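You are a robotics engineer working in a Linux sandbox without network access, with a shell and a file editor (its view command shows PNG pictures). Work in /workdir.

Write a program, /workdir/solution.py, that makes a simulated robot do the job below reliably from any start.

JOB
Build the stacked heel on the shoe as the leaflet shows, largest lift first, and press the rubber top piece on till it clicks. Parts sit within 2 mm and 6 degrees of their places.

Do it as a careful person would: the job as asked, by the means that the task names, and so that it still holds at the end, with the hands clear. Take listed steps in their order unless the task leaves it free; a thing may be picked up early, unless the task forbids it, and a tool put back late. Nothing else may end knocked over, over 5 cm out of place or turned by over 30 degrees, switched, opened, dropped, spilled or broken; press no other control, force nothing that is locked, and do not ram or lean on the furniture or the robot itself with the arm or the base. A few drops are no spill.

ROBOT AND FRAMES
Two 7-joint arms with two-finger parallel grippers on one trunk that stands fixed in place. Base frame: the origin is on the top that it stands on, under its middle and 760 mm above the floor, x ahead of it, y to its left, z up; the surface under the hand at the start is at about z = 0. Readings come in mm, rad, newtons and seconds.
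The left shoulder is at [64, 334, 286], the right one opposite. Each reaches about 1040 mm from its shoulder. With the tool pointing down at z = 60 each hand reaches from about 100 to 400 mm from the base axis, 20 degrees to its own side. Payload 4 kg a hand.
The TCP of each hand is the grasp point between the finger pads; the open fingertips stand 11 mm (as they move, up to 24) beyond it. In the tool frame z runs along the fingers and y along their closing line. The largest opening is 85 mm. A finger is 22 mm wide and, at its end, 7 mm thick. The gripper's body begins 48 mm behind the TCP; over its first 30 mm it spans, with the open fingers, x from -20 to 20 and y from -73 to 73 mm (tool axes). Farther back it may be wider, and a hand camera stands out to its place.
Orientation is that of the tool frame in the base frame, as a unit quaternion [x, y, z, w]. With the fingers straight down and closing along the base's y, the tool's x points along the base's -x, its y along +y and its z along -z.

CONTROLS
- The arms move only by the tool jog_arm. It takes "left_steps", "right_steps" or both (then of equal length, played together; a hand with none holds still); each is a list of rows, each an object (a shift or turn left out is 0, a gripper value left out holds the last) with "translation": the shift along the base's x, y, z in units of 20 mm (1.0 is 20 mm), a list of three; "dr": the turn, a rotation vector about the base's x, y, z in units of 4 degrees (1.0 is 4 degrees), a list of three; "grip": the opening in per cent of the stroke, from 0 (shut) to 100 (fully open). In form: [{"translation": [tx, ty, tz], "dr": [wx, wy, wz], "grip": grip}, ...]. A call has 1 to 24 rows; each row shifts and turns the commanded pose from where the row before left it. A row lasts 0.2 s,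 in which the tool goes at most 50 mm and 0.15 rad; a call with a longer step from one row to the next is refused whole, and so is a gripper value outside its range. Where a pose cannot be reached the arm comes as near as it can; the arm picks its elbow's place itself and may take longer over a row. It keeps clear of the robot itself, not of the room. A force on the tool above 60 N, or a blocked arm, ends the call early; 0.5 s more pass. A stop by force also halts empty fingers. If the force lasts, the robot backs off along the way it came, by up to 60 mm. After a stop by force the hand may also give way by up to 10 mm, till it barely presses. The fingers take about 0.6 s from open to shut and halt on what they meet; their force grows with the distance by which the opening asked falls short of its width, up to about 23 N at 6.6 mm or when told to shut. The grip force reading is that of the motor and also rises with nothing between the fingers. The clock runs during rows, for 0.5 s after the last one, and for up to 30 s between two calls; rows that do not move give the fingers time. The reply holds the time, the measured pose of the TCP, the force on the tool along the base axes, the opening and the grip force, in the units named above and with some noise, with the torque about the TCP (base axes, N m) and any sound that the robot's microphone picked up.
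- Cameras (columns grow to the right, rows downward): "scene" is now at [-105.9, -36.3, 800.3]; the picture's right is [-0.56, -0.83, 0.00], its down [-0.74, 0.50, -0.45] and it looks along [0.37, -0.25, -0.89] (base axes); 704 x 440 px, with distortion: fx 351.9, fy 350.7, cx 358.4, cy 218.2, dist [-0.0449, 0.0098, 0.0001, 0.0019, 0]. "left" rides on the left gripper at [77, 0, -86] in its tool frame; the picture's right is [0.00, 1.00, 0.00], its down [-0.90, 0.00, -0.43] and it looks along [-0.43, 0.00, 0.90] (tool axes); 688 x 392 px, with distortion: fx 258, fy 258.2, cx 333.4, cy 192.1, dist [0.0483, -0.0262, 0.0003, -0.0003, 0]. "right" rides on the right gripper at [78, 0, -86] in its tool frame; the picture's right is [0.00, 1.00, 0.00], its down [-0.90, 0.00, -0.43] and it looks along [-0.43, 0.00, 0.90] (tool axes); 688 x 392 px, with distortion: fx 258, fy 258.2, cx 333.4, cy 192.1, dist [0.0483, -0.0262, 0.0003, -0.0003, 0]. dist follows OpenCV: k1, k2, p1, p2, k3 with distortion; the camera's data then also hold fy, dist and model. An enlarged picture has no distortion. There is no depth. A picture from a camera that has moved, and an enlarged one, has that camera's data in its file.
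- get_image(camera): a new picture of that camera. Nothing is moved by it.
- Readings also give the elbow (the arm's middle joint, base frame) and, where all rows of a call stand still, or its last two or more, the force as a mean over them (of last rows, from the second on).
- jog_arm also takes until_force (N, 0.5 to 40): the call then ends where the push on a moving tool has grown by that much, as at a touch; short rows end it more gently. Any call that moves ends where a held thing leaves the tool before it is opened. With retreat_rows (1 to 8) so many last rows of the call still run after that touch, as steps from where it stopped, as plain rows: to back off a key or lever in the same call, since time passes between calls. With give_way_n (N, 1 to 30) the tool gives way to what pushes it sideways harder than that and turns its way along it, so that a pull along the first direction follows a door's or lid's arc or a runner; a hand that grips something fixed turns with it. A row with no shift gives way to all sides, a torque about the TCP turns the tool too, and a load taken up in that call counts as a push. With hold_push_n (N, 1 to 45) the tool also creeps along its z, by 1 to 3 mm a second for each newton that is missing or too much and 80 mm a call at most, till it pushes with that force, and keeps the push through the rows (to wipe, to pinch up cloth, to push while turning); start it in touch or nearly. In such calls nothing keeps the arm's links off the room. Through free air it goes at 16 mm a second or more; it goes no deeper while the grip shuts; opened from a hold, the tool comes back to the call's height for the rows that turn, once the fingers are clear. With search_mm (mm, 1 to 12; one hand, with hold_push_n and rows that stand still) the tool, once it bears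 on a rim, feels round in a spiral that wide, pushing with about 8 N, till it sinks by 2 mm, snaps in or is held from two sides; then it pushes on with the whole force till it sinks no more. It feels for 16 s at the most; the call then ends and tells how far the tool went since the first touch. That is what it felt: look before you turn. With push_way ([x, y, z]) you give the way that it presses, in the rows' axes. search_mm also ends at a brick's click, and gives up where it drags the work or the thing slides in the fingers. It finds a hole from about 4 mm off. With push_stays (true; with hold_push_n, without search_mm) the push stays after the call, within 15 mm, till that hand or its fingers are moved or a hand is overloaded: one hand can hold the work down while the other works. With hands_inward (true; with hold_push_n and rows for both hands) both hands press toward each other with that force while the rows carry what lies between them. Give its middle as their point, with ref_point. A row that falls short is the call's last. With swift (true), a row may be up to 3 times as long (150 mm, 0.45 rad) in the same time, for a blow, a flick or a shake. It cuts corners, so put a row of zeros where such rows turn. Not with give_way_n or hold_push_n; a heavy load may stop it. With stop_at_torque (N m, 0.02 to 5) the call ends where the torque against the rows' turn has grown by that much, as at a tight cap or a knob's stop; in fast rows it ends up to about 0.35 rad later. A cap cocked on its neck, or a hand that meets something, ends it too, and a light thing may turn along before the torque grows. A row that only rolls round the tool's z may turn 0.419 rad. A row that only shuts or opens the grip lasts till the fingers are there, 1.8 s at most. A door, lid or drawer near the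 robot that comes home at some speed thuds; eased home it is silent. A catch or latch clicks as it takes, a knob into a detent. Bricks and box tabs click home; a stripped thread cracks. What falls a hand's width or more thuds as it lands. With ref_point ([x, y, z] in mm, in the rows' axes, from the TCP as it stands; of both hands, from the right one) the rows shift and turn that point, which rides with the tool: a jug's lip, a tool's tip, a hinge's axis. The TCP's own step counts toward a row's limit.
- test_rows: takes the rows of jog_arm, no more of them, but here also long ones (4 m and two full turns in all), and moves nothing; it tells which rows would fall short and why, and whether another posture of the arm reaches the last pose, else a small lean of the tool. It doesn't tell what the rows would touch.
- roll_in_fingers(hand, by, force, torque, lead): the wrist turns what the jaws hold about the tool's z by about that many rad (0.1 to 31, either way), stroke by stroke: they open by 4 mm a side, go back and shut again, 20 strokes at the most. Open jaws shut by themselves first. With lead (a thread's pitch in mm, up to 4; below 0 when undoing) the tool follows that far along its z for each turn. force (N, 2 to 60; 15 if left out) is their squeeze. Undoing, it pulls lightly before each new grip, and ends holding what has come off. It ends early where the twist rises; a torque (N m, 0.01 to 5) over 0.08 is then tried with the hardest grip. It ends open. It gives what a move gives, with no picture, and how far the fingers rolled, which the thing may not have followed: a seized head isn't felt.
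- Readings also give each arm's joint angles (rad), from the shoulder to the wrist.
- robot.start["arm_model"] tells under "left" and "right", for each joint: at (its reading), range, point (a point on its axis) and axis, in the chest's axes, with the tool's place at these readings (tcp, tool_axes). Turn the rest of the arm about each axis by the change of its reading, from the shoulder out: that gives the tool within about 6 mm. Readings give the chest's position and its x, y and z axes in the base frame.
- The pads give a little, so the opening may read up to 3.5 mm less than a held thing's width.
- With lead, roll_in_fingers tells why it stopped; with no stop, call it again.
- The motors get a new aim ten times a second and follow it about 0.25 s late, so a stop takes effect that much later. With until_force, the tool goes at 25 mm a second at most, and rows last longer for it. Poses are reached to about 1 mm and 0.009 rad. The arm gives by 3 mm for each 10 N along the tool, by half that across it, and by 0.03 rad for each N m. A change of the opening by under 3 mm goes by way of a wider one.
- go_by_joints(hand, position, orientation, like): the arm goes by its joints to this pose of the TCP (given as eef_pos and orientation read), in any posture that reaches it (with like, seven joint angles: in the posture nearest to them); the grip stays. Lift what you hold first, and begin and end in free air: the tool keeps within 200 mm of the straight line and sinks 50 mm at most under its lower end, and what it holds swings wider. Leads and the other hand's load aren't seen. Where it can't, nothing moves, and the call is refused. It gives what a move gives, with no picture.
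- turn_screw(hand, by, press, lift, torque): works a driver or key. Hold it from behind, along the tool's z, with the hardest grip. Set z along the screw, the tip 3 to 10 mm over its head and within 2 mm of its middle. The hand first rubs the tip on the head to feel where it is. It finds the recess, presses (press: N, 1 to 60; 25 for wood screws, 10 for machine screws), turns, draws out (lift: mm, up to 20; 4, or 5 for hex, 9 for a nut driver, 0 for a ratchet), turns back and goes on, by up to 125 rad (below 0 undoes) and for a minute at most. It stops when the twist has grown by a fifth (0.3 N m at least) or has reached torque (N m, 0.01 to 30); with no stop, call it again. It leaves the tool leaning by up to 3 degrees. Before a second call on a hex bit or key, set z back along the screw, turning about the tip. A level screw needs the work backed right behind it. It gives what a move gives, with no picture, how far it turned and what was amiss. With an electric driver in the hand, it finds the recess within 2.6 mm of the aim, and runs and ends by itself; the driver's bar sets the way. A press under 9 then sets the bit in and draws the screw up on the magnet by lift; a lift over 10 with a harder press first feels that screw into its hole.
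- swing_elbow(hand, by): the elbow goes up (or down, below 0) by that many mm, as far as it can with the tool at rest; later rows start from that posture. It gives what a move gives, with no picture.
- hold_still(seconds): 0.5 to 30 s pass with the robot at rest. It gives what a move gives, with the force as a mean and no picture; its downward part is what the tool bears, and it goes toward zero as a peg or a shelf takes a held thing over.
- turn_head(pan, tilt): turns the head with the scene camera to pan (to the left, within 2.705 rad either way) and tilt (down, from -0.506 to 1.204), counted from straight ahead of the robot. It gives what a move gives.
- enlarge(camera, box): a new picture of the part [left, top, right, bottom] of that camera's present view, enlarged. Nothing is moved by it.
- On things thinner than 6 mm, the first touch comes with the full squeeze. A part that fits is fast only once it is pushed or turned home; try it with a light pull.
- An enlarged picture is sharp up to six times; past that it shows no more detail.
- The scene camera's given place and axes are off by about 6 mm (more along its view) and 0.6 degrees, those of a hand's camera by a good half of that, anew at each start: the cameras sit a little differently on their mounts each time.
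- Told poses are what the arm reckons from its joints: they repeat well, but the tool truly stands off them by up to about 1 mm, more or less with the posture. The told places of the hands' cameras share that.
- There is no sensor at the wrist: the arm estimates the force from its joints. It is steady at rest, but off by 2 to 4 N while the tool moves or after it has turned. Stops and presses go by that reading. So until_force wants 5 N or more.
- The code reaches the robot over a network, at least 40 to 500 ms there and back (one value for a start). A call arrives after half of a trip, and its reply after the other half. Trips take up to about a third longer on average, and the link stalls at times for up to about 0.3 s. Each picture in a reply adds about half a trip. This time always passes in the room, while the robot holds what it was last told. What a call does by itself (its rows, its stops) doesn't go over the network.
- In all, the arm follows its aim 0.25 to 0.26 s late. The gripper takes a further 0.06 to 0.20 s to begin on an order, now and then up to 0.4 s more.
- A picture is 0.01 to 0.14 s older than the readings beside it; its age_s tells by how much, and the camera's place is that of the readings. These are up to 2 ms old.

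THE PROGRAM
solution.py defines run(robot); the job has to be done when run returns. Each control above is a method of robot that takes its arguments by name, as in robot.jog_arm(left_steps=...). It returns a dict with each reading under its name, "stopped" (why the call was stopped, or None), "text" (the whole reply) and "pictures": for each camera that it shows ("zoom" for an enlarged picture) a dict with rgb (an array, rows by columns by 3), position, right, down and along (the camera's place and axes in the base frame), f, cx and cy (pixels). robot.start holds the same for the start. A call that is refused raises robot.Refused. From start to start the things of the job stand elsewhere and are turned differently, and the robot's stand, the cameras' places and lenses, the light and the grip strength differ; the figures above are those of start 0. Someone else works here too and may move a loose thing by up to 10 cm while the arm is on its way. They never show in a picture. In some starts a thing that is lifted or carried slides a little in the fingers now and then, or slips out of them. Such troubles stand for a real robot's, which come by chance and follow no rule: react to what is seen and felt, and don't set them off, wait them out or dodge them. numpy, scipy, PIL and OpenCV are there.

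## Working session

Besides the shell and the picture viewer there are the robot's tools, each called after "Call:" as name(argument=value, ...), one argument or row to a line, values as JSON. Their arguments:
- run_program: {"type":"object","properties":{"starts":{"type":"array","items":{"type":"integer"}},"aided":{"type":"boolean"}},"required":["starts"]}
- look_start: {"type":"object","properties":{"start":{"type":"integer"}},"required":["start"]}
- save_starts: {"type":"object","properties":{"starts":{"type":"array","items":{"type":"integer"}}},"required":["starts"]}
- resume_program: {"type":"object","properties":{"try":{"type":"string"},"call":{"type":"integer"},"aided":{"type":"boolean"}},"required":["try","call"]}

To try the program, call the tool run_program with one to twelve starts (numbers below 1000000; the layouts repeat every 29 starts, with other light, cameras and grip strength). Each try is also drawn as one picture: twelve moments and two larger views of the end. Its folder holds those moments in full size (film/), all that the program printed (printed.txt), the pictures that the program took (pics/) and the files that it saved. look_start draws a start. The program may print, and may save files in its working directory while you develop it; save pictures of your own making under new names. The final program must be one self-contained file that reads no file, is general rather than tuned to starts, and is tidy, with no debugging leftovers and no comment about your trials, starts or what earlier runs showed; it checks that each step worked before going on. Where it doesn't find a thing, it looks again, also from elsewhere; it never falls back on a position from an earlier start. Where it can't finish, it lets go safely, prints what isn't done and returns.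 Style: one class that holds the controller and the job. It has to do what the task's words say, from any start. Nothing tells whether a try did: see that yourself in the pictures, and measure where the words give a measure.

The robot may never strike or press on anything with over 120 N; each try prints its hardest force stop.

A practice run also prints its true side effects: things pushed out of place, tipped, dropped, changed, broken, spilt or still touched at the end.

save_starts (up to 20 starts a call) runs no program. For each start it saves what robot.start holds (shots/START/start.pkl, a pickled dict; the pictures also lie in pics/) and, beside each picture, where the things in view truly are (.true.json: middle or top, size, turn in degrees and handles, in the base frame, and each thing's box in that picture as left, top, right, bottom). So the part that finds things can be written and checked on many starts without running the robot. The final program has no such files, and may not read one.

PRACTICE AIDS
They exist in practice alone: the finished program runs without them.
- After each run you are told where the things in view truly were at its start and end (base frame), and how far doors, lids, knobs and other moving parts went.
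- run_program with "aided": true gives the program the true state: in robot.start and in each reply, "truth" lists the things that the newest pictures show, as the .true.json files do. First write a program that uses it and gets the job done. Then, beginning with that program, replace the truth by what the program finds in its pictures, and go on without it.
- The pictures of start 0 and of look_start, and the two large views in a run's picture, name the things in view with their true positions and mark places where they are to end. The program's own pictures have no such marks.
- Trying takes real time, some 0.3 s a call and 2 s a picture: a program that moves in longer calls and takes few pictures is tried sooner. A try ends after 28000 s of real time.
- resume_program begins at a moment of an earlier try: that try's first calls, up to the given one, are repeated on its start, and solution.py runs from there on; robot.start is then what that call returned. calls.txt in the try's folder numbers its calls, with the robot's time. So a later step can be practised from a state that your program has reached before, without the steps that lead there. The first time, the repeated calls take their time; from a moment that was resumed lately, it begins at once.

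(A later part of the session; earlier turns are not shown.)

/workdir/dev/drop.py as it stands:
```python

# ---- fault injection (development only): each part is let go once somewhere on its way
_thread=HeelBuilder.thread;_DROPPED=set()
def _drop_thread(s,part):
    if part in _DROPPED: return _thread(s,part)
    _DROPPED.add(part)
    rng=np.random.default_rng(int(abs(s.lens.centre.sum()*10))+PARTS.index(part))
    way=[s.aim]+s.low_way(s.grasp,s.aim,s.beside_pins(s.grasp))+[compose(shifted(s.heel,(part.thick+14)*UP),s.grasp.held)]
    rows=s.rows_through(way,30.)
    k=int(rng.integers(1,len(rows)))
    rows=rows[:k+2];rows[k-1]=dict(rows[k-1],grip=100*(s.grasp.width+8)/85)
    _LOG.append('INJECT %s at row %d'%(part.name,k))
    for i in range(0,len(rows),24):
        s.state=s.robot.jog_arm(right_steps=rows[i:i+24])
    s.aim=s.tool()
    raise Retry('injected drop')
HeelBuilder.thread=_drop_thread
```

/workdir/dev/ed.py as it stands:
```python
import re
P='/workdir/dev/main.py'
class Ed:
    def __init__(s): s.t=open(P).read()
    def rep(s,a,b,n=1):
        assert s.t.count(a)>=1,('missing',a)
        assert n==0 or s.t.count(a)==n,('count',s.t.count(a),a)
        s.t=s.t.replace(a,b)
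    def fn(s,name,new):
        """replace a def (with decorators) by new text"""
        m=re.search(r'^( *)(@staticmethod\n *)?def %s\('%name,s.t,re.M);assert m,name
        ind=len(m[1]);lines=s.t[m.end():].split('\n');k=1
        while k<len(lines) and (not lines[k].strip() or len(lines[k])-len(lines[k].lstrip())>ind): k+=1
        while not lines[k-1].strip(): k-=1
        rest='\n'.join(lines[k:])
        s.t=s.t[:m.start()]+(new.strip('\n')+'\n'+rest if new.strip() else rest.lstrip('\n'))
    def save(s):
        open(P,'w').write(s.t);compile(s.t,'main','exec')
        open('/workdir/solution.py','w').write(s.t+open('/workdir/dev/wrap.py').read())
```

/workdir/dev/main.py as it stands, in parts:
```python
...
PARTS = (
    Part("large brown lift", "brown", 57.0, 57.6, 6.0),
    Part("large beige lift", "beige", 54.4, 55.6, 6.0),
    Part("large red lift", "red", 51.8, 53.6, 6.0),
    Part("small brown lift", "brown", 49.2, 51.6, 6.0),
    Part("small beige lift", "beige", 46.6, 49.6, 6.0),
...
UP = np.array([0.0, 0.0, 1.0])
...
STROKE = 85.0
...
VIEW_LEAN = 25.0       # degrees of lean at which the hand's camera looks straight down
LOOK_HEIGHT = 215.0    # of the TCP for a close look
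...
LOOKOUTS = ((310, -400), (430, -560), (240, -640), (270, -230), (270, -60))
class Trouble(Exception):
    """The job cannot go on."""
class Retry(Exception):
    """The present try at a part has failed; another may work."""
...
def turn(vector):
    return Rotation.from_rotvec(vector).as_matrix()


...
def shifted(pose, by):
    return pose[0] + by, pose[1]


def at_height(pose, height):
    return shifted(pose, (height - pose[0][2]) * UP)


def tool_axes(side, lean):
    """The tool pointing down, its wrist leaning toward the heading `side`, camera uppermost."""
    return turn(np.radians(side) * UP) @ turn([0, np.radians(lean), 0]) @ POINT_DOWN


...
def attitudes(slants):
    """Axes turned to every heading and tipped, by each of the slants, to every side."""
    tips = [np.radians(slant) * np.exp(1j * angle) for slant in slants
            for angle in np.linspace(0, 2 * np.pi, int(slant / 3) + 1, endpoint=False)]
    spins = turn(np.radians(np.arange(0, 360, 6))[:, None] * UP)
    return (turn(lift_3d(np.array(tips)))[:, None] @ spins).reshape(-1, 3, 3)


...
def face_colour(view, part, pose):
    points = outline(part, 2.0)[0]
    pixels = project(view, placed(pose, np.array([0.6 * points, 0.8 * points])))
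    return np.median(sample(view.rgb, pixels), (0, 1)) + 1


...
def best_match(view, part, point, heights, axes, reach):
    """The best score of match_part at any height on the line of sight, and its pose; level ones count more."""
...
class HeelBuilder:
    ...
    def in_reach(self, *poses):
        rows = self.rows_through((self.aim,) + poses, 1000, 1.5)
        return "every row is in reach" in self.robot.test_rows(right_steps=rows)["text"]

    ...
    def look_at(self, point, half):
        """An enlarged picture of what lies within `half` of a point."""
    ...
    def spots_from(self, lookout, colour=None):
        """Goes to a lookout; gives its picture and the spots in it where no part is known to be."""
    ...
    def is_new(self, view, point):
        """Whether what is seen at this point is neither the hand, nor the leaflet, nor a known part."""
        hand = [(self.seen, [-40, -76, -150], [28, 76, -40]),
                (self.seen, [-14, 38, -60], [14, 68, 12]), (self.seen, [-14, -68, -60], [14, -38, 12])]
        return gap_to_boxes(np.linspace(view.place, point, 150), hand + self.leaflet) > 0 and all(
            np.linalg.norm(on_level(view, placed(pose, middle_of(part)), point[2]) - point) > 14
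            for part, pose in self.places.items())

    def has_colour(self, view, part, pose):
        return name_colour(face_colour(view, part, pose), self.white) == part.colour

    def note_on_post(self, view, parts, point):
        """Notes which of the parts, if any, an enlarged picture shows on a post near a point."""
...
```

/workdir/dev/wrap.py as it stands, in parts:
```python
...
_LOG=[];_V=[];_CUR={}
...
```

Call:
run_program(
  starts=[5,7,15,16,17,19,20,21,24,25,26,28],
  aided=true,
)

```text
start 5: the program ran to its end; ended at 310 s after 209 calls; force stops 0; side effects: none; picture: runs/014_start5/film.png
truly, at the start (base frame, mm): large brown heel lift middle [204.0, -188.0, 23.0], turned -79.0 degrees; large beige heel lift middle [192.0, -683.0, 23.0], turned -72.0 degrees; large red heel lift middle [190.0, -100.0, 23.0], turned -79.0 degrees; small brown heel lift middle [139.0, -511.0, 23.0], turned -72.0 degrees; small beige heel lift middle [225.0, -276.0, 23.0], turned -79.0 degrees; small red heel lift middle [169.0, -596.0, 23.0], turned -72.0 degrees; rubber top piece middle [379.0, -652.0, 24.0], turned -110.0 degrees; leaflet middle [530.0, -246.0, 133.0], turned -81.0 degrees; lift board middle [167.0, -597.0, 10.0], turned -72.0 degrees
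truly, at the end (base frame, mm): large brown heel lift middle [220.0, -430.0, 81.0], turned -90.0 degrees; large beige heel lift middle [221.0, -430.0, 87.0], turned -90.0 degrees; large red heel lift middle [222.0, -430.0, 93.0], turned -90.0 degrees; small brown heel lift middle [223.0, -430.0, 99.0], turned -90.0 degrees; small beige heel lift middle [224.0, -430.0, 105.0], turned -90.0 degrees; small red heel lift middle [225.0, -430.0, 111.0], turned -91.0 degrees; rubber top piece middle [226.0, -430.0, 118.0], turned -90.0 degrees; lift board middle [167.0, -597.0, 10.0], turned -72.0 degrees; felt pad middle [315.0, 285.0, 24.0], turned -90.0 degrees; tension disc middle [315.0, 355.0, 24.0], turned -90.0 degrees; tension spring middle [245.0, 285.0, 33.0], turned -90.0 degrees; lift board middle [207.0, -188.0, 10.0], turned -79.0 degrees; leaflet middle [519.0, 530.0, 133.0], turned -90.0 degrees; peg board middle [280.0, 320.0, 14.0], turned -90.0 degrees; tension disc middle [245.0, 355.0, 24.0], turned -90.0 degrees; thumb nut middle [280.0, 200.0, 8.0], turned -90.0 degrees
The heel is built.

start 7: the program ran to its end; ended at 306 s after 199 calls; force stops 0; side effects: none; picture: runs/014_start7/film.png
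truly, at the start (base frame, mm): large brown heel lift middle [170.0, -137.0, 23.0], turned -112.0 degrees; large beige heel lift middle [186.0, -634.0, 23.0], turned -92.0 degrees; large red heel lift middle [206.0, -55.0, 23.0], turned -112.0 degrees; small brown heel lift middle [194.0, -454.0, 23.0], turned -92.0 degrees; small beige heel lift middle [140.0, -222.0, 23.0], turned -112.0 degrees; small red heel lift middle [193.0, -544.0, 23.0], turned -92.0 degrees; rubber top piece middle [321.0, -520.0, 24.0], turned -100.0 degrees; leaflet middle [478.0, -17.0, 133.0], turned -80.0 degrees; lift board middle [191.0, -544.0, 10.0], turned -92.0 degrees; top piece block middle [320.0, -520.0, 10.0], turned -100.0 degrees
truly, at the end (base frame, mm): large brown heel lift middle [220.0, -330.0, 81.0], turned -90.0 degrees; large beige heel lift middle [221.0, -330.0, 87.0], turned -89.0 degrees; large red heel lift middle [222.0, -330.0, 93.0], turned -89.0 degrees; small brown heel lift middle [223.0, -330.0, 99.0], turned -90.0 degrees; small beige heel lift middle [224.0, -330.0, 105.0], turned -90.0 degrees; small red heel lift middle [225.0, -330.0, 111.0], turned -90.0 degrees; rubber top piece middle [226.0, -330.0, 118.0], turned -90.0 degrees; lift board middle [173.0, -138.0, 10.0], turned -112.0 degrees; top piece block middle [320.0, -519.0, 10.0], turned -100.0 degrees; lift board middle [191.0, -544.0, 10.0], turned -92.0 degrees; felt pad middle [315.0, 385.0, 24.0], turned -90.0 degrees; thumb nut middle [280.0, 300.0, 8.0], turned -90.0 degrees; tension spring middle [245.0, 385.0, 33.0], turned -90.0 degrees; tension disc middle [315.0, 455.0, 24.0], turned -90.0 degrees; leaflet middle [478.0, -17.0, 133.0], turned -80.0 degrees; peg board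 middle [280.0, 420.0, 14.0], turned -90.0 degrees
The heel is built.

start 15: the program ran to its end; ended at 364 s after 203 calls; force stops 1, the hardest at 61 N; side effects: none; picture: runs/014_start15/film.png
truly, at the start (base frame, mm): large brown heel lift middle [257.0, -12.0, 23.0], turned -94.0 degrees; large beige heel lift middle [202.0, -590.0, 23.0], turned -89.0 degrees; large red heel lift middle [265.0, 78.0, 23.0], turned -94.0 degrees; small brown heel lift middle [200.0, -410.0, 23.0], turned -89.0 degrees; small beige heel lift middle [254.0, -102.0, 23.0], turned -94.0 degrees; small red heel lift middle [204.0, -500.0, 23.0], turned -89.0 degrees; rubber top piece middle [400.0, -399.0, 24.0], turned -95.0 degrees; leaflet middle [440.0, 27.0, 133.0], turned -89.0 degrees; top piece block middle [399.0, -399.0, 10.0], turned -95.0 degrees; lift board middle [260.0, -12.0, 10.0], turned -94.0 degrees; lift board middle [202.0, -500.0, 10.0], turned -89.0 degrees
truly, at the end (base frame, mm): large brown heel lift middle [171.0, -280.0, 81.0], turned -90.0 degrees; large beige heel lift middle [171.0, -280.0, 87.0], turned -90.0 degrees; large red heel lift middle [172.0, -280.0, 93.0], turned -90.0 degrees; small brown heel lift middle [173.0, -280.0, 99.0], turned -90.0 degrees; small beige heel lift middle [174.0, -280.0, 105.0], turned -90.0 degrees; small red heel lift middle [175.0, -280.0, 111.0], turned -90.0 degrees; rubber top piece middle [176.0, -280.0, 118.0], turned -90.0 degrees; lift board middle [202.0, -500.0, 10.0], turned -89.0 degrees; leaflet middle [440.0, 27.0, 133.0], turned -89.0 degrees; top piece block middle [399.0, -399.0, 10.0], turned -95.0 degrees; lift board middle [260.0, -12.0, 10.0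], turned -94.0 degrees; felt pad middle [265.0, 435.0, 24.0], turned -90.0 degrees; thumb nut middle [230.0, 350.0, 8.0], turned -90.0 degrees
The heel is built.

start 16: the program ran to its end; ended at 327 s after 209 calls; force stops 0; side effects: none; picture: runs/014_start16/film.png
truly, at the start (base frame, mm): large brown heel lift middle [247.0, -90.0, 23.0], turned -92.0 degrees; large beige heel lift middle [113.0, -603.0, 23.0], turned -95.0 degrees; large red heel lift middle [252.0, 0.0, 23.0], turned -92.0 degrees; small brown heel lift middle [131.0, -424.0, 23.0], turned -95.0 degrees; small beige heel lift middle [247.0, -180.0, 23.0], turned -92.0 degrees; small red heel lift middle [125.0, -514.0, 23.0], turned -95.0 degrees; rubber top piece middle [386.0, -507.0, 24.0], turned -91.0 degrees; leaflet middle [527.0, -82.0, 133.0], turned -102.0 degrees; lift board middle [249.0, -90.0, 10.0], turned -92.0 degrees; lift board middle [123.0, -514.0, 10.0], turned -95.0 degrees
truly, at the end (base frame, mm): large brown heel lift middle [220.0, -330.0, 81.0], turned -90.0 degrees; large beige heel lift middle [221.0, -330.0, 87.0], turned -90.0 degrees; large red heel lift middle [222.0, -330.0, 93.0], turned -90.0 degrees; small brown heel lift middle [223.0, -330.0, 99.0], turned -90.0 degrees; small beige heel lift middle [224.0, -330.0, 105.0], turned -90.0 degrees; small red heel lift middle [226.0, -330.0, 111.0], turned -90.0 degrees; rubber top piece middle [226.0, -330.0, 118.0], turned -90.0 degrees; lift board middle [123.0, -514.0, 10.0], turned -95.0 degrees; felt pad middle [315.0, 385.0, 24.0], turned -90.0 degrees; top piece block middle [385.0, -509.0, 10.0], turned -91.0 degrees; lift board middle [249.0, -90.0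, 10.0], turned -92.0 degrees; thumb nut middle [280.0, 300.0, 8.0], turned -90.0 degrees; tension spring middle [245.0, 385.0, 33.0], turned -90.0 degrees; tension disc middle [315.0, 455.0, 24.0], turned -90.0 degrees; peg board middle [280.0, 420.0, 14.0], turned -90.0 degrees
The heel is built.

start 17: the program ran to its end; ended at 411 s after 199 calls; force stops 0; side effects: none; picture: runs/014_start17/film.png
truly, at the start (base frame, mm): large brown heel lift middle [146.0, -136.0, 23.0], turned -106.0 degrees; large beige heel lift middle [139.0, -619.0, 23.0], turned -105.0 degrees; large red heel lift middle [173.0, -50.0, 23.0], turned -106.0 degrees; small brown heel lift middle [187.0, -446.0, 23.0], turned -105.0 degrees; small beige heel lift middle [124.0, -223.0, 23.0], turned -106.0 degrees; small red heel lift middle [166.0, -533.0, 23.0], turned -105.0 degrees; rubber top piece middle [432.0, -526.0, 24.0], turned -119.0 degrees; leaflet middle [451.0, 3.0, 133.0], turned -105.0 degrees; lift board middle [164.0, -533.0, 10.0], turned -105.0 degrees
truly, at the end (base frame, mm): large brown heel lift middle [220.0, -330.0, 81.0], turned -90.0 degrees; large beige heel lift middle [221.0, -330.0, 87.0], turned -90.0 degrees; large red heel lift middle [222.0, -330.0, 93.0], turned -90.0 degrees; small brown heel lift middle [223.0, -330.0, 99.0], turned -90.0 degrees; small beige heel lift middle [224.0, -330.0, 105.0], turned -90.0 degrees; small red heel lift middle [225.0, -330.0, 111.0], turned -90.0 degrees; rubber top piece middle [226.0, -330.0, 118.0], turned -90.0 degrees; lift board middle [148.0, -137.0, 10.0], turned -106.0 degrees; lift board middle [164.0, -533.0, 10.0], turned -105.0 degrees; felt pad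 middle [315.0, 385.0, 24.0], turned -90.0 degrees; thumb nut middle [280.0, 300.0, 8.0], turned -90.0 degrees; tension spring middle [245.0, 385.0, 33.0], turned -90.0 degrees; leaflet middle [451.0, 3.0, 133.0], turned -105.0 degrees; tension disc middle [315.0, 455.0, 24.0], turned -90.0 degrees; top piece block middle [431.0, -525.0, 10.0], turned -119.0 degrees; peg board middle [280.0, 420.0, 14.0], turned -90.0 degrees
The heel is built.

start 19: the program ran to its end; ended at 325 s after 198 calls; force stops 0; side effects: none; picture: runs/014_start19/film.png
truly, at the start (base frame, mm): large brown heel lift middle [202.0, -176.0, 23.0], turned -108.0 degrees; large beige heel lift middle [133.0, -616.0, 23.0], turned -71.0 degrees; large red heel lift middle [231.0, -91.0, 23.0], turned -108.0 degrees; small brown heel lift middle [77.0, -446.0, 23.0], turned -71.0 degrees; small beige heel lift middle [178.0, -263.0, 23.0], turned -108.0 degrees; small red heel lift middle [108.0, -530.0, 23.0], turned -71.0 degrees; rubber top piece middle [332.0, -612.0, 24.0], turned -127.0 degrees; lift board middle [106.0, -531.0, 10.0], turned -71.0 degrees; leaflet middle [504.0, -211.0, 133.0], turned -95.0 degrees; top piece block middle [331.0, -611.0, 10.0], turned -127.0 degrees
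truly, at the end (base frame, mm): large brown heel lift middle [170.0, -380.0, 81.0], turned -90.0 degrees; large beige heel lift middle [171.0, -380.0, 87.0], turned -90.0 degrees; large red heel lift middle [172.0, -380.0, 93.0], turned -90.0 degrees; small brown heel lift middle [173.0, -380.0, 99.0], turned -89.0 degrees; small beige heel lift middle [174.0, -380.0, 105.0], turned -89.0 degrees; small red heel lift middle [175.0, -380.0, 111.0], turned -90.0 degrees; rubber top piece middle [176.0, -380.0, 118.0], turned -90.0 degrees; lift board middle [106.0, -531.0, 10.0], turned -71.0 degrees; lift board middle [204.0, -177.0, 10.0], turned -108.0 degrees; felt pad middle [265.0, 335.0, 24.0], turned -90.0 degrees; tension disc middle [265.0, 405.0, 24.0], turned -90.0 degrees; top piece block middle [332.0, -610.0, 10.0], turned -127.0 degrees; tension spring middle [195.0, 335.0, 33.0], turned -90.0 degrees; thumb nut middle [230.0, 250.0, 8.0], turned -90.0 degrees; leaflet middle [469.0, 580.0, 133.0], turned -90.0 degrees; leaflet middle [504.0, -211.0, 133.0], turned -95.0 degrees
The heel is built.

start 20: the program ran to its end; ended at 359 s after 199 calls; force stops 0; side effects: none; picture: runs/014_start20/film.png
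truly, at the start (base frame, mm): large brown heel lift middle [199.0, -88.0, 23.0], turned -75.0 degrees; large beige heel lift middle [225.0, -619.0, 23.0], turned -89.0 degrees; large red heel lift middle [177.0, -1.0, 23.0], turned -75.0 degrees; small brown heel lift middle [224.0, -439.0, 23.0], turned -89.0 degrees; small beige heel lift middle [226.0, -174.0, 23.0], turned -75.0 degrees; small red heel lift middle [227.0, -529.0, 23.0], turned -89.0 degrees; rubber top piece middle [446.0, -514.0, 24.0], turned -95.0 degrees; leaflet middle [449.0, 12.0, 133.0], turned -93.0 degrees; lift board middle [225.0, -529.0, 10.0], turned -89.0 degrees
truly, at the end (base frame, mm): large brown heel lift middle [220.0, -330.0, 81.0], turned -91.0 degrees; large beige heel lift middle [221.0, -330.0, 87.0], turned -91.0 degrees; large red heel lift middle [222.0, -330.0, 93.0], turned -90.0 degrees; small brown heel lift middle [223.0, -330.0, 99.0], turned -90.0 degrees; small beige heel lift middle [224.0, -330.0, 105.0], turned -90.0 degrees; small red heel lift middle [225.0, -330.0, 111.0], turned -90.0 degrees; rubber top piece middle [226.0, -330.0, 118.0], turned -90.0 degrees; lift board middle [225.0, -529.0, 10.0], turned -89.0 degrees; felt pad middle [315.0, 385.0, 24.0], turned -90.0 degrees; lift board middle [201.0, -88.0, 10.0], turned -75.0 degrees; leaflet middle [449.0, 12.0, 133.0], turned -93.0 degrees; thumb nut middle [280.0, 300.0, 8.0], turned -90.0 degrees; tension spring middle [245.0, 385.0, 33.0], turned -90.0 degrees; tension disc middle [315.0, 455.0, 24.0], turned -90.0 degrees; top piece block middle [445.0, -512.0, 10.0], turned -96.0 degrees; peg board middle [280.0, 420.0, 14.0], turned -90.0 degrees
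The heel is built.

start 21: the program ran to its end; ended at 353 s after 202 calls; force stops 0; side effects: none; picture: runs/014_start21/film.png
truly, at the start (base frame, mm): large brown heel lift middle [278.0, -166.0, 23.0], turned -63.0 degrees; large beige heel lift middle [123.0, -718.0, 23.0], turned -89.0 degrees; large red heel lift middle [239.0, -84.0, 23.0], turned -63.0 degrees; small brown heel lift middle [123.0, -538.0, 23.0], turned -89.0 degrees; small beige heel lift middle [322.0, -244.0, 23.0], turned -63.0 degrees; small red heel lift middle [126.0, -628.0, 23.0], turned -89.0 degrees; rubber top piece middle [280.0, -590.0, 24.0], turned -94.0 degrees; leaflet middle [552.0, -224.0, 133.0], turned -88.0 degrees; lift board middle [124.0, -628.0, 10.0], turned -89.0 degrees; lift board middle [281.0, -164.0, 10.0], turned -63.0 degrees; top piece block middle [279.0, -590.0, 10.0], turned -94.0 degrees
truly, at the end (base frame, mm): large brown heel lift middle [220.0, -430.0, 81.0], turned -90.0 degrees; large beige heel lift middle [221.0, -430.0, 87.0], turned -89.0 degrees; large red heel lift middle [222.0, -430.0, 93.0], turned -89.0 degrees; small brown heel lift middle [223.0, -430.0, 99.0], turned -89.0 degrees; small beige heel lift middle [224.0, -430.0, 105.0], turned -89.0 degrees; small red heel lift middle [225.0, -430.0, 111.0], turned -89.0 degrees; rubber top piece middle [226.0, -430.0, 118.0], turned -90.0 degrees; top piece block middle [279.0, -591.0, 10.0], turned -94.0 degrees; felt pad middle [315.0, 285.0, 24.0], turned -90.0 degrees; tension disc middle [315.0, 355.0, 24.0], turned -90.0 degrees; lift board middle [124.0, -628.0, 10.0], turned -89.0 degrees; tension spring middle [245.0, 285.0, 33.0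], turned -90.0 degrees; leaflet middle [519.0, 530.0, 133.0], turned -90.0 degrees; peg board middle [280.0, 320.0, 14.0], turned -90.0 degrees; tension disc middle [245.0, 355.0, 24.0], turned -90.0 degrees; thumb nut middle [280.0, 200.0, 8.0], turned -90.0 degrees
The heel is built.

start 24: the program ran to its end; ended at 311 s after 207 calls; force stops 0; side effects: none; picture: runs/014_start24/film.png
truly, at the start (base frame, mm): large brown heel lift middle [203.0, -98.0, 23.0], turned -63.0 degrees; large beige heel lift middle [209.0, -606.0, 23.0], turned -90.0 degrees; large red heel lift middle [164.0, -17.0, 23.0], turned -63.0 degrees; small brown heel lift middle [210.0, -426.0, 23.0], turned -90.0 degrees; small beige heel lift middle [246.0, -177.0, 23.0], turned -63.0 degrees; small red heel lift middle [212.0, -516.0, 23.0], turned -90.0 degrees; rubber top piece middle [357.0, -508.0, 24.0], turned -65.0 degrees; leaflet middle [465.0, -40.0, 133.0], turned -105.0 degrees; top piece block middle [356.0, -508.0, 10.0], turned -65.0 degrees; lift board middle [205.0, -97.0, 10.0], turned -63.0 degrees; lift board middle [210.0, -516.0, 10.0], turned -90.0 degrees
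truly, at the end (base frame, mm): large brown heel lift middle [220.0, -330.0, 81.0], turned -91.0 degrees; large beige heel lift middle [221.0, -330.0, 87.0], turned -90.0 degrees; large red heel lift middle [222.0, -330.0, 93.0], turned -90.0 degrees; small brown heel lift middle [223.0, -330.0, 99.0], turned -90.0 degrees; small beige heel lift middle [224.0, -330.0, 105.0], turned -90.0 degrees; small red heel lift middle [225.0, -330.0, 111.0], turned -90.0 degrees; rubber top piece middle [226.0, -330.0, 118.0], turned -90.0 degrees; lift board middle [210.0, -516.0, 10.0], turned -90.0 degrees; top piece block middle [357.0, -510.0, 10.0], turned -65.0 degrees; felt pad middle [315.0, 385.0, 24.0], turned -90.0 degrees; lift board middle [205.0, -97.0, 10.0], turned -63.0 degrees; thumb nut middle [280.0, 300.0, 8.0], turned -90.0 degrees; tension spring middle [245.0, 385.0, 33.0], turned -90.0 degrees; tension disc middle [315.0, 455.0, 24.0], turned -90.0 degrees; peg board middle [280.0, 420.0, 14.0], turned -90.0 degrees
The heel is built.

start 25: the program ran to its end; ended at 300 s after 229 calls; force stops 0; side effects: none; picture: runs/014_start25/film.png
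truly, at the start (base frame, mm): large brown heel lift middle [203.0, -317.0, 23.0], turned -81.0 degrees; large beige heel lift middle [134.0, -824.0, 23.0], turned -113.0 degrees; large red heel lift middle [191.0, -227.0, 23.0], turned -81.0 degrees; small brown heel lift middle [206.0, -659.0, 23.0], turned -113.0 degrees; small beige heel lift middle [220.0, -405.0, 23.0], turned -81.0 degrees; small red heel lift middle [172.0, -743.0, 23.0], turned -113.0 degrees; rubber top piece middle [391.0, -697.0, 24.0], turned -111.0 degrees; lift board middle [170.0, -742.0, 10.0], turned -113.0 degrees; leaflet middle [518.0, -270.0, 133.0], turned -104.0 degrees
truly, at the end (base frame, mm): large brown heel lift middle [220.0, -530.0, 81.0], turned -90.0 degrees; large beige heel lift middle [221.0, -530.0, 87.0], turned -90.0 degrees; large red heel lift middle [222.0, -530.0, 93.0], turned -90.0 degrees; small brown heel lift middle [223.0, -530.0, 99.0], turned -90.0 degrees; small beige heel lift middle [224.0, -530.0, 105.0], turned -89.0 degrees; small red heel lift middle [225.0, -530.0, 111.0], turned -89.0 degrees; rubber top piece middle [226.0, -530.0, 118.0], turned -90.0 degrees; leaflet middle [519.0, 430.0, 133.0], turned -90.0 degrees; tension disc middle [315.0, 255.0, 24.0], turned -90.0 degrees; lift board middle [206.0, -316.0, 10.0], turned -81.0 degrees; lift board middle [170.0, -742.0, 10.0], turned -113.0 degrees; felt pad middle [315.0, 185.0, 24.0], turned -90.0 degrees; top piece block middle [390.0, -696.0, 10.0], turned -110.0 degrees; tension disc middle [245.0, 255.0, 24.0], turned -90.0 degrees; tension spring middle [245.0, 185.0, 33.0], turned -90.0 degrees; peg board middle [280.0, 220.0, 14.0], turned -90.0 degrees
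The heel is built.

start 26: the program ran to its end; ended at 334 s after 199 calls; force stops 0; side effects: none; picture: runs/014_start26/film.png
truly, at the start (base frame, mm): large brown heel lift middle [185.0, -211.0, 23.0], turned -107.0 degrees; large beige heel lift middle [170.0, -713.0, 23.0], turned -99.0 degrees; large red heel lift middle [213.0, -125.0, 23.0], turned -107.0 degrees; small brown heel lift middle [201.0, -535.0, 23.0], turned -99.0 degrees; small beige heel lift middle [163.0, -298.0, 23.0], turned -107.0 degrees; small red heel lift middle [188.0, -625.0, 23.0], turned -99.0 degrees; rubber top piece middle [313.0, -584.0, 24.0], turned -115.0 degrees; leaflet middle [445.0, -155.0, 133.0], turned -90.0 degrees; lift board middle [186.0, -624.0, 10.0], turned -99.0 degrees
truly, at the end (base frame, mm): large brown heel lift middle [220.0, -430.0, 81.0], turned -90.0 degrees; large beige heel lift middle [222.0, -430.0, 87.0], turned -90.0 degrees; large red heel lift middle [222.0, -430.0, 93.0], turned -90.0 degrees; small brown heel lift middle [223.0, -430.0, 99.0], turned -90.0 degrees; small beige heel lift middle [224.0, -430.0, 105.0], turned -90.0 degrees; small red heel lift middle [225.0, -430.0, 111.0], turned -90.0 degrees; rubber top piece middle [226.0, -430.0, 118.0], turned -90.0 degrees; top piece block middle [311.0, -584.0, 10.0], turned -115.0 degrees; lift board middle [186.0, -624.0, 10.0], turned -99.0 degrees; felt pad middle [315.0, 285.0, 24.0], turned -90.0 degrees; tension disc middle [315.0, 355.0, 24.0], turned -90.0 degrees; lift board middle [188.0, -212.0, 10.0], turned -107.0 degrees; tension spring middle [245.0, 285.0, 33.0], turned -90.0 degrees; leaflet middle [519.0, 530.0, 133.0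], turned -90.0 degrees; peg board middle [280.0, 320.0, 14.0], turned -90.0 degrees; tension disc middle [245.0, 355.0, 24.0], turned -90.0 degrees
The heel is built.

start 28: the program ran to its end; ended at 348 s after 200 calls; force stops 0; side effects: none; picture: runs/014_start28/film.png
truly, at the start (base frame, mm): large brown heel lift middle [162.0, -106.0, 23.0], turned -69.0 degrees; large beige heel lift middle [166.0, -637.0, 23.0], turned -80.0 degrees; large red heel lift middle [132.0, -22.0, 23.0], turned -69.0 degrees; small brown heel lift middle [136.0, -460.0, 23.0], turned -80.0 degrees; small beige heel lift middle [198.0, -189.0, 23.0], turned -69.0 degrees; small red heel lift middle [154.0, -548.0, 23.0], turned -80.0 degrees; rubber top piece middle [335.0, -515.0, 24.0], turned -60.0 degrees; leaflet middle [413.0, -4.0, 133.0], turned -91.0 degrees; lift board middle [152.0, -549.0, 10.0], turned -80.0 degrees; top piece block middle [335.0, -516.0, 10.0], turned -60.0 degrees
truly, at the end (base frame, mm): large brown heel lift middle [220.0, -330.0, 81.0], turned -90.0 degrees; large beige heel lift middle [221.0, -330.0, 87.0], turned -90.0 degrees; large red heel lift middle [222.0, -330.0, 93.0], turned -90.0 degrees; small brown heel lift middle [223.0, -330.0, 99.0], turned -90.0 degrees; small beige heel lift middle [224.0, -330.0, 105.0], turned -90.0 degrees; small red heel lift middle [225.0, -330.0, 111.0], turned -90.0 degrees; rubber top piece middle [226.0, -330.0, 118.0], turned -90.0 degrees; top piece block middle [334.0, -515.0, 10.0], turned -60.0 degrees; lift board middle [152.0, -549.0, 10.0], turned -80.0 degrees; lift board middle [165.0, -105.0, 10.0], turned -69.0 degrees; felt pad middle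 [315.0, 385.0, 24.0], turned -90.0 degrees; thumb nut middle [280.0, 300.0, 8.0], turned -90.0 degrees; tension spring middle [245.0, 385.0, 33.0], turned -90.0 degrees; leaflet middle [413.0, -4.0, 133.0], turned -91.0 degrees; tension disc middle [315.0, 455.0, 24.0], turned -90.0 degrees; peg board middle [280.0, 420.0, 14.0], turned -90.0 degrees
The heel is built.
```

```bash
cd /workdir && grep -n -B7 -A4 "stops so far: 1.*stopped in" runs/014_start15/log.txt | head -16 | grep -v ^[0-9]*-fit_part | cut -c1-420; for d in runs/014_start*; do echo $d $(grep -c "^measure_hold" $d/log.txt) $(grep "until_force': 9" $d/log.txt | grep -c "stopped in") $(grep -c "until_force': 9" $d/log.txt) $(grep -c "until_force': 8.*stopped" $d/log.txt) $(grep -c "thud" $d/log.txt) $(grep -c "TRUE leaflet" $d/log.txt) $(grep -c REFUSED $d/log.txt) $(grep -c "^in_reach.*False" $d/log.txt) $(grep "heard: snap" $d/log.txt | grep -o "F=[^]]*") $(grep "^approach" $d/log.txt | grep -o "(([^)]*)" | tr -d '( ' | tr '\n' ' '); done
```

```text
394-set_on(rubber top piece) -> None
395-  #192 jog_arm  t=347.8 p=[186.6, -279.0, 164.7] F=[0.1, 0.4, -0.1] w=0.0/16.8 q=[-0.6, 0.3, -0.9, 2.3, 0.1, 1.1, 2.7]
396-  #193 jog_arm  t=348.9 p=[175.2, -278.7, 155.4] F=[0.8, 1.1, 0.0] w=0.0/16.8 q=[-0.6, 0.3, -0.9, 2.4, 0.1, 1.0, 2.7]
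397-  #194 jog_arm  t=352.6 p=[175.7, -279.1, 147.9] F=[-0.2, 0.5, 18.5] w=0.0/13.5 q=[-0.5, 0.4, -0.9, 2.4, 0.1, 1.0, 2.6]
398-  #195 jog_arm  t=354.0 p=[175.7, -279.1, 147.7] F=[-2.0, 0.0, 31.8] w=0.0/13.0 q=[-0.5, 0.4, -0.9, 2.4, 0.1, 1.0, 2.6]
399-  #196 jog_arm  t=355.5 p=[175.8, -279.1, 147.6] F=[-1.4, 0.4, 43.0] w=0.0/12.8 q=[-0.5, 0.4, -0.9, 2.4, 0.1, 1.0, 2.6]
400-  #197 jog_arm  t=356.9 p=[175.8, -279.0, 147.5] F=[-1.0, -1.0, 53.3] w=0.0/12.8 q=[-0.5, 0.4, -0.9, 2.4, 0.1, 1.0, 2.6]
401:  #198 jog_arm  t=358.4 p=[176.2, -279.1, 148.2] F=[0.0, 0.0, 4.9] w=0.0/13.5 q=[-0.5, 0.4, -0.9, 2.4, 0.1, 1.0, 2.6] | stops so far: 1, the hardest at 61 N  | stopped in row 3 (right hand): the force on the tool passed its limit at 61 N (the readings are from after the stop); the commanded pose is now the measured one STOPPED stopped in row 3 (right hand): the force on the tool passed its limit at 61 N (the read
402-  #199 jog_arm  t=359.9 p=[174.3, -279.6, 171.6] F=[0.1, 0.2, -0.4] w=0.0/16.7 q=[-0.6, 0.3, -1.0, 2.3, 0.1, 1.1, 2.7] | stops so far: 1, the hardest at 61 N
403-  #200 jog_arm  t=361.4 p=[174.5, -279.7, 171.9] F=[0.1, 0.7, -0.7] w=85.1/0.0 q=[-0.6, 0.3, -1.0, 2.3, 0.1, 1.1, 2.7] | stops so far: 1, the hardest at 61 N
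404-  #201 enlarge  view64
runs/014_start15 25 0 7 0 0 0 0 0 F=[0.0, 0.6, 0.2 0,25) 0,25) 0,25) 0,25) 0,25) 0,25) 0,25)
runs/014_start16 30 1 8 0 0 0 0 0 F=[-1.3, 2.1, 20.0 0,25) 0,25) 0,25) -90,40) 0,25) 0,25) 0,25)
runs/014_start17 25 0 7 0 0 0 0 0 F=[-0.8, 0.1, -0.8 0,25) 0,25) 0,25) 0,25) 90,40) 0,25) 0,20)
runs/014_start19 24 0 7 0 0 0 0 0 F=[1.8, 2.5, 21.4 0,25) 0,25) 0,25) -90,45) 0,25) 0,35) 0,25)
runs/014_start20 23 0 7 0 0 0 0 0 F=[1.2, 1.9, -2.7 0,25) 0,25) 0,25) 0,20) 0,25) 0,25) 0,25)
runs/014_start21 26 0 7 0 0 0 0 0 F=[-0.4, -0.4, 14.8 0,25) 0,25) 0,25) 0,20) 0,25) 0,25) 0,25)
runs/014_start24 29 0 7 0 0 0 0 0 F=[0.9, -1.6, 2.0 0,25) 0,25) 0,25) -90,40) 0,25) 0,25) 0,25)
runs/014_start25 36 3 10 0 0 0 0 0 F=[-2.9, 1.1, 6.9 0,25) 0,25) 0,25) 0,25) 0,25) 0,25) 0,20)
runs/014_start26 25 0 7 0 0 0 0 0 F=[-4.1, 0.1, 18.1 0,25) 0,25) 0,25) 0,25) 0,30) 0,25) 0,25)
runs/014_start28 25 0 7 0 0 0 0 0 F=[-0.5, -1.6, 16.9 0,25) 0,25) 0,25) 0,30) 0,25) 0,30) 0,25)
runs/014_start5 27 1 8 0 0 0 0 0 F=[-0.7, 2.1, 19.4 0,25) 0,25) 0,25) -90,25) 0,30) 0,25) 0,20)
runs/014_start7 25 0 7 0 0 0 0 0 F=[0.5, 1.3, 0.4 0,25) 0,25) 0,25) 0,25) 90,40) 0,25) 0,25)
```

```bash
cd /workdir && grep -B4 "heard: snap" runs/014_start15/log.txt | grep -v ^fit_part| cut -c1-200;  for s in 17 20 24 7; do grep "heard: snap" runs/014_start$s/log.txt | cut -c1-120; done; grep -E "^measure_hold|until_force': (9|12)|^pick" runs/014_start25/log.txt | sed -e 's/ q=\[[^]]*\]//' | cut -c1-130 | grep -B2 -A2 "stopped" | head -40
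```

```text
  #187 enlarge  view62
measure_hold(rubber top piece) -> <[-0.1, -0.1, 3.5] [0.1, -1.0, -0.2]>
thread(rubber top piece) -> None
  #188 jog_arm  t=343.8 p=[186.6, -279.6, 139.2] F=[0.0, 0.6, 0.2] w=53.5/0.1 q=[-0.5, 0.4, -0.9, 2.3, 0.2, 1.0, 2.6] | heard: snap
  #186 jog_arm {'until_force': 9} t=387.5 p=[237.3, -329.7, 139.5] F=[-0.8, 0.1, -0.8] w=41.2/25.5 q=[0.4, 0.3, 0.4, 2.3
  #184 jog_arm  t=337.4 p=[237.1, -329.5, 138.4] F=[1.2, 1.9, -2.7] w=53.6/0.1 q=[0.2, 0.3, 0.3, 2.2, -0.1, 1.0, -3.0] |
  #194 jog_arm {'until_force': 9} t=294.5 p=[235.1, -330.1, 142.1] F=[0.9, -1.6, 2.0] w=41.3/31.2 q=[0.2, 0.3, 0.3, 2.3,
  #186 jog_arm {'until_force': 9} t=290.9 p=[237.0, -329.8, 138.9] F=[0.5, 1.3, 0.4] w=41.2/20.3 q=[0.2, 0.3, 0.3, 2.2, 
measure_hold(large red lift) -> <[-1.0, 0.5, 8.7] [-0.1, -1.4, 0.1]>
measure_hold(large red lift) -> <[0.7, -0.1, 9.9] [-0.1, -1.0, 0.1]>
  #96 jog_arm {'until_force': 9} t=139.0 p=[240.3, -529.7, 136.5] F=[1.3, -0.2, 2.0] w=52.1/32.9 | stopped in row 7 (right hand): 
measure_hold(large red lift) -> <[1.1, -0.4, 5.3] [-0.1, -1.8, 0.1]>
measure_hold(large red lift) -> <[0.3, -0.3, 14.9] [-0.1, -2.2, 0.0]>
measure_hold(large red lift) -> <[0.4, -0.3, 9.2] [0.1, -3.6, -0.2]>
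  #102 jog_arm {'until_force': 9} t=143.4 p=[238.9, -530.1, 135.1] F=[0.4, -1.6, -0.1] w=52.1/32.3 | stopped in row 7 (right hand)
measure_hold(large red lift) -> <[0.1, -0.5, 3.7] [0.1, -2.4, -0.2]>
measure_hold(large red lift) -> <[0.7, -0.5, 16.2] [0.0, -2.1, -0.3]>
--
measure_hold(small red lift) -> <[0.3, 1.0, 19.9] [0.2, 0.7, -0.1]>
measure_hold(small red lift) -> <[0.2, -0.6, 9.5] [0.1, 2.1, 0.1]>
  #184 jog_arm {'until_force': 9} t=250.3 p=[238.4, -530.2, 140.0] F=[-0.6, 0.1, 0.9] w=44.1/32.9 | stopped in row 6 (right hand):
measure_hold(small red lift) -> <[0.0, -0.4, 6.7] [0.2, 2.4, 0.0]>
measure_hold(small red lift) -> <[-0.2, -1.4, 14.6] [-0.1, 3.6, 0.1]>
```

```bash
cd /workdir && for f in runs/009_start*/log.txt runs/010_start*/log.txt runs/012_start11/log.txt runs/013_start2/log.txt; do grep -q "left the tool" $f && { echo $f; grep -E "^  #.*jog_arm|TRUE|^approach" $f | grep -B5 -A2 "left the tool" | sed -e 's/ q=\[[^]]*\]//' | cut -c1-150; }; done
```

```text
runs/009_start0/log.txt
  #28 jog_arm  t=55.8 p=[162.6, -122.2, 67.7] F=[1.2, -0.1, -0.7] w=56.4/22.6
      TRUE large brown heel lift ([145.0, -118.0, 44.0], -102.0, 1)
  #29 jog_arm  t=59.6 p=[296.1, -329.4, 156.6] F=[0.2, -1.1, 1.9] w=54.3/20.3
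      TRUE large brown heel lift ([278.0, -328.0, 133.0], -91.0, 1)
      TRUE large brown heel lift ([246.0, -291.0, 85.0], -65.0, 14)
  #31 jog_arm  t=60.9 p=[295.5, -329.1, 156.6] F=[1.4, -1.2, 1.1] w=0.0/18.2 | stopped in row 1 (right hand): the held thing left the tool; the comman
      TRUE large brown heel lift ([68.0, -275.0, 29.0], 1.0, 90)
  #32 jog_arm  t=62.1 p=[296.2, -329.2, 214.8] F=[1.7, -1.3, 0.1] w=0.0/18.0
runs/010_start2/log.txt
  #184 jog_arm  t=346.1 p=[400.5, -488.2, 69.2] F=[-0.5, 0.4, -0.3] w=57.2/0.1
  #186 jog_arm {'until_force': 8} t=348.7 p=[400.0, -487.2, 44.6] F=[0.0, 0.6, -0.8] w=57.2/0.0
  #187 jog_arm  t=350.4 p=[400.0, -487.3, 44.6] F=[-0.1, 0.4, -0.4] w=41.2/42.4
  #188 jog_arm  t=351.8 p=[400.3, -487.6, 64.6] F=[-0.9, -1.6, -0.1] w=41.2/42.8
      TRUE rubber top piece ([391.0, -489.0, 44.0], -80.0, 1)
  #189 jog_arm  t=353.9 p=[394.5, -482.5, 172.2] F=[-0.8, -1.0, -0.7] w=0.0/34.4 | stopped in row 7 (right hand): the held thing left the tool; the co
      TRUE rubber top piece ([392.0, -490.0, 24.0], -80.0, 0)
  #190 jog_arm  t=355.1 p=[395.0, -482.7, 215.3] F=[-1.6, 0.1, 0.9] w=0.0/34.5
runs/010_start7/log.txt
  #85 jog_arm {'until_force': 8} t=152.2 p=[219.6, -61.1, 39.9] F=[1.2, -0.5, 0.9] w=68.5/0.1
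  #86 jog_arm  t=153.8 p=[219.6, -61.1, 40.1] F=[1.4, -0.3, 0.9] w=52.0/20.2
      TRUE large red heel lift ([205.0, -55.0, 23.0], -112.0, 1)
  #87 jog_arm  t=155.0 p=[219.6, -61.0, 60.1] F=[2.0, -0.9, 0.0] w=52.0/20.0
      TRUE large red heel lift ([205.0, -55.0, 43.0], -112.0, 1)
  #88 jog_arm  t=158.4 p=[270.2, -236.7, 168.1] F=[1.1, -0.9, -1.5] w=0.0/12.0 | heard: thud  | stopped in row 15 (right hand): the held thing left th
      TRUE large red heel lift ([220.0, -139.0, 9.0], -109.0, 13)
  #89 jog_arm  t=159.4 p=[269.4, -236.4, 215.5] F=[2.1, -1.2, -1.8] w=0.0/11.8
runs/012_start11/log.txt
  #47 jog_arm  t=126.2 p=[237.3, -218.7, 214.7] F=[-2.2, -2.1, -5.5] w=70.1/0.1
  #48 jog_arm  t=127.9 p=[237.0, -219.6, 56.9] F=[-1.7, -1.9, -5.8] w=70.1/0.1
  #50 jog_arm {'until_force': 8} t=130.8 p=[237.7, -219.5, 22.0] F=[-0.5, -0.8, 1.8] w=70.1/0.0
  #51 jog_arm  t=132.6 p=[237.2, -219.4, 21.9] F=[0.1, -0.1, 1.7] w=57.1/23.9
      TRUE large brown heel lift ([237.0, -220.0, 3.0], 73.0, 180)
  #52 jog_arm  t=135.1 p=[230.7, -91.1, 66.6] F=[-0.4, -0.8, 0.2] w=1.9/2.0 | stopped in row 10 (right hand): the held thing left the tool; the comman
      TRUE large brown heel lift ([221.0, -107.0, 20.0], 86.0, 161)
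  #53 jog_arm  t=136.6 p=[230.5, -91.5, 66.3] F=[1.1, -2.1, 0.4] w=69.6/0.1
runs/013_start2/log.txt
  #345 jog_arm  t=676.4 p=[219.2, -371.6, 105.7] F=[1.4, 8.6, 7.8] w=44.5/42.2
      TRUE small beige heel lift ([174.0, -380.0, 105.0], -91.0, 0)
      TRUE small red heel lift ([223.0, -373.0, 90.0], -90.0, 161)
  #346 jog_arm  t=682.1 p=[147.2, -477.9, 159.6] F=[1.3, 1.8, 4.8] w=32.8/0.0 | heard: thud
      TRUE small red heel lift ([162.0, -482.0, 4.0], 168.0, 178)
  #347 jog_arm  t=683.1 p=[146.5, -477.8, 159.3] F=[1.1, 1.9, 3.9] w=0.0/31.4 | stopped in row 1 (right hand): the held thing left the tool; the comma
      TRUE small red heel lift ([162.0, -482.0, 3.0], 168.0, 180)
  #348 jog_arm  t=684.5 p=[146.7, -477.7, 159.0] F=[0.8, 1.8, 3.9] w=55.6/0.1
```

```bash
cd /workdir/dev && cat > e.py <<'EOF'
from ed import Ed
e=Ed()
e.rep('''            self.state = self.robot.jog_arm(right_steps=rows[done:done + 24], **limits)
            self.clicked |= "snap" in self.state["text"] or "click" in self.state["text"]
''','''            self.jog(rows[done:done + 24], **limits)
''')
e.rep('''    def move(self, *poses''','''    def jog(self, rows, **limits):
        self.state = self.robot.jog_arm(right_steps=rows, **limits)
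        self.clicked |= any(sound in self.state["text"] for sound in ("snap", "click"))

    def move(self, *poses''')
e.fn('grip','''
    def grip(self, opening):
        self.jog([{"grip": float(np.clip(100 * opening / STROKE, 0, 100))}])
''')
e.rep("for depth in (6, 9, 12, 15, 17):","for depth in (6, 9, 12):")
e.rep('''        away = self.heel[1][:, 1] * np.sign((point - self.heel[0]) @ self.heel[1][:, 1])
        poses = [at_height((point + [30, 0, 0] + aside * away, tool_axes(0, VIEW_LEAN)), LOOK_HEIGHT)
                 for aside in (-25, 65)]
''','''        outward = complex(*(point - self.joint_points[0])[:2])
        side = np.angle(outward, deg=True) * (abs(outward) < 150)
        ahead, left, _ = turn(np.radians(side) * UP).T
        over = point + max(30, 170 - abs(outward)) * ahead, tool_axes(side, VIEW_LEAN)
        away_from_shoe = left * np.sign((point - self.heel[0]) @ left)
        poses = [at_height(shifted(over, aside * away_from_shoe), LOOK_HEIGHT) for aside in (-25, 65)]
''')
e.fn('survey','''
    def survey(self):
        """Looks over the table, from one place after another, for the shoe and the parts on posts."""
        self.places = {}
        for lookout in LOOKOUTS:
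            view, spots = self.spots_from(lookout)
            scores = [max([best_match(view, part, spot, [spot[2]], attitudes([0]), 9)[0]
                           for part in self.missing(colour)], default=0) for spot, colour in spots]
            for score, (spot, colour) in sorted(zip(scores, spots), key=first, reverse=True):
                if score > 0.6 and self.missing(colour) and self.is_new(view, spot):
                    self.note_on_post(self.look_at(spot, 55), self.missing(colour), spot)
            if self.heel is not None and len(self.places) == len(self.loose):
                return
        if self.heel is None:
            raise Trouble("the shoe was not found" if self.mount else "the camera could not be checked")

    def missing(self, colour):
        return [part for part in self.loose if part.colour == colour and part not in self.places]
''')
e.rep('''            self.places[part] = pose
            self.posts.setdefault(part, pose)
            self.colours.setdefault(part, face_colour(view, part, pose))''','''            self.places[part] = self.posts[part] = pose
            self.colours[part] = face_colour(view, part, pose)''')
e.rep('''        if share < 0.55:
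            raise Retry("it is no longer where it was")''','''        if share < 0.6 or not self.has_colour(view, part, pose):
            self.grip(STROKE)
            self.survey()
            raise Retry("it is no longer where it was")''')
e.save()
EOF
python e.py; grep -h -B1 "^look_again" ../runs/01[1-4]*/log.txt | grep ^fit_part | sed -e 's/.*, \([0-9.]*\))$/\1/' | sort -n | head -12 | tr '\n' ' '
cat > mv.py <<'EOF'

# ---- fault injection (development only): remembered places are falsified; grasps are refused once on the table
_mh=HeelBuilder.measure_heel
def _mh2(s):
    _mh(s)
    rng=np.random.default_rng(int(abs(s.lens.centre.sum()*10)))
    for group in (PARTS[0:6:2],PARTS[1:6:2],PARTS[6:]):
        d=np.array([rng.uniform(0,40),np.sign(s.places[group[0]][0][1]-s.heel[0][1])*rng.choice([90,50,20]),0])
        _LOG.append('INJECT shift %s'%d)
        for p in group: s.places[p]=s.posts[p]=shifted(s.places[p],d)
HeelBuilder.measure_heel=_mh2
_ap=HeelBuilder.approach;_SLID=set()
def _ap2(s,part):
    if s.places[part][0][2]<20 and part not in _SLID:
        _SLID.add(part);s.failed=[1,1]
    return _ap(s,part)
HeelBuilder.approach=_ap2
EOF
cat main.py wrap.py drop.py mv.py > ../solution.py
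```

```text
0.52 0.63 0.71 0.72 0.73 0.73 0.73 0.74 0.74 0.74 0.75 0.76 
```

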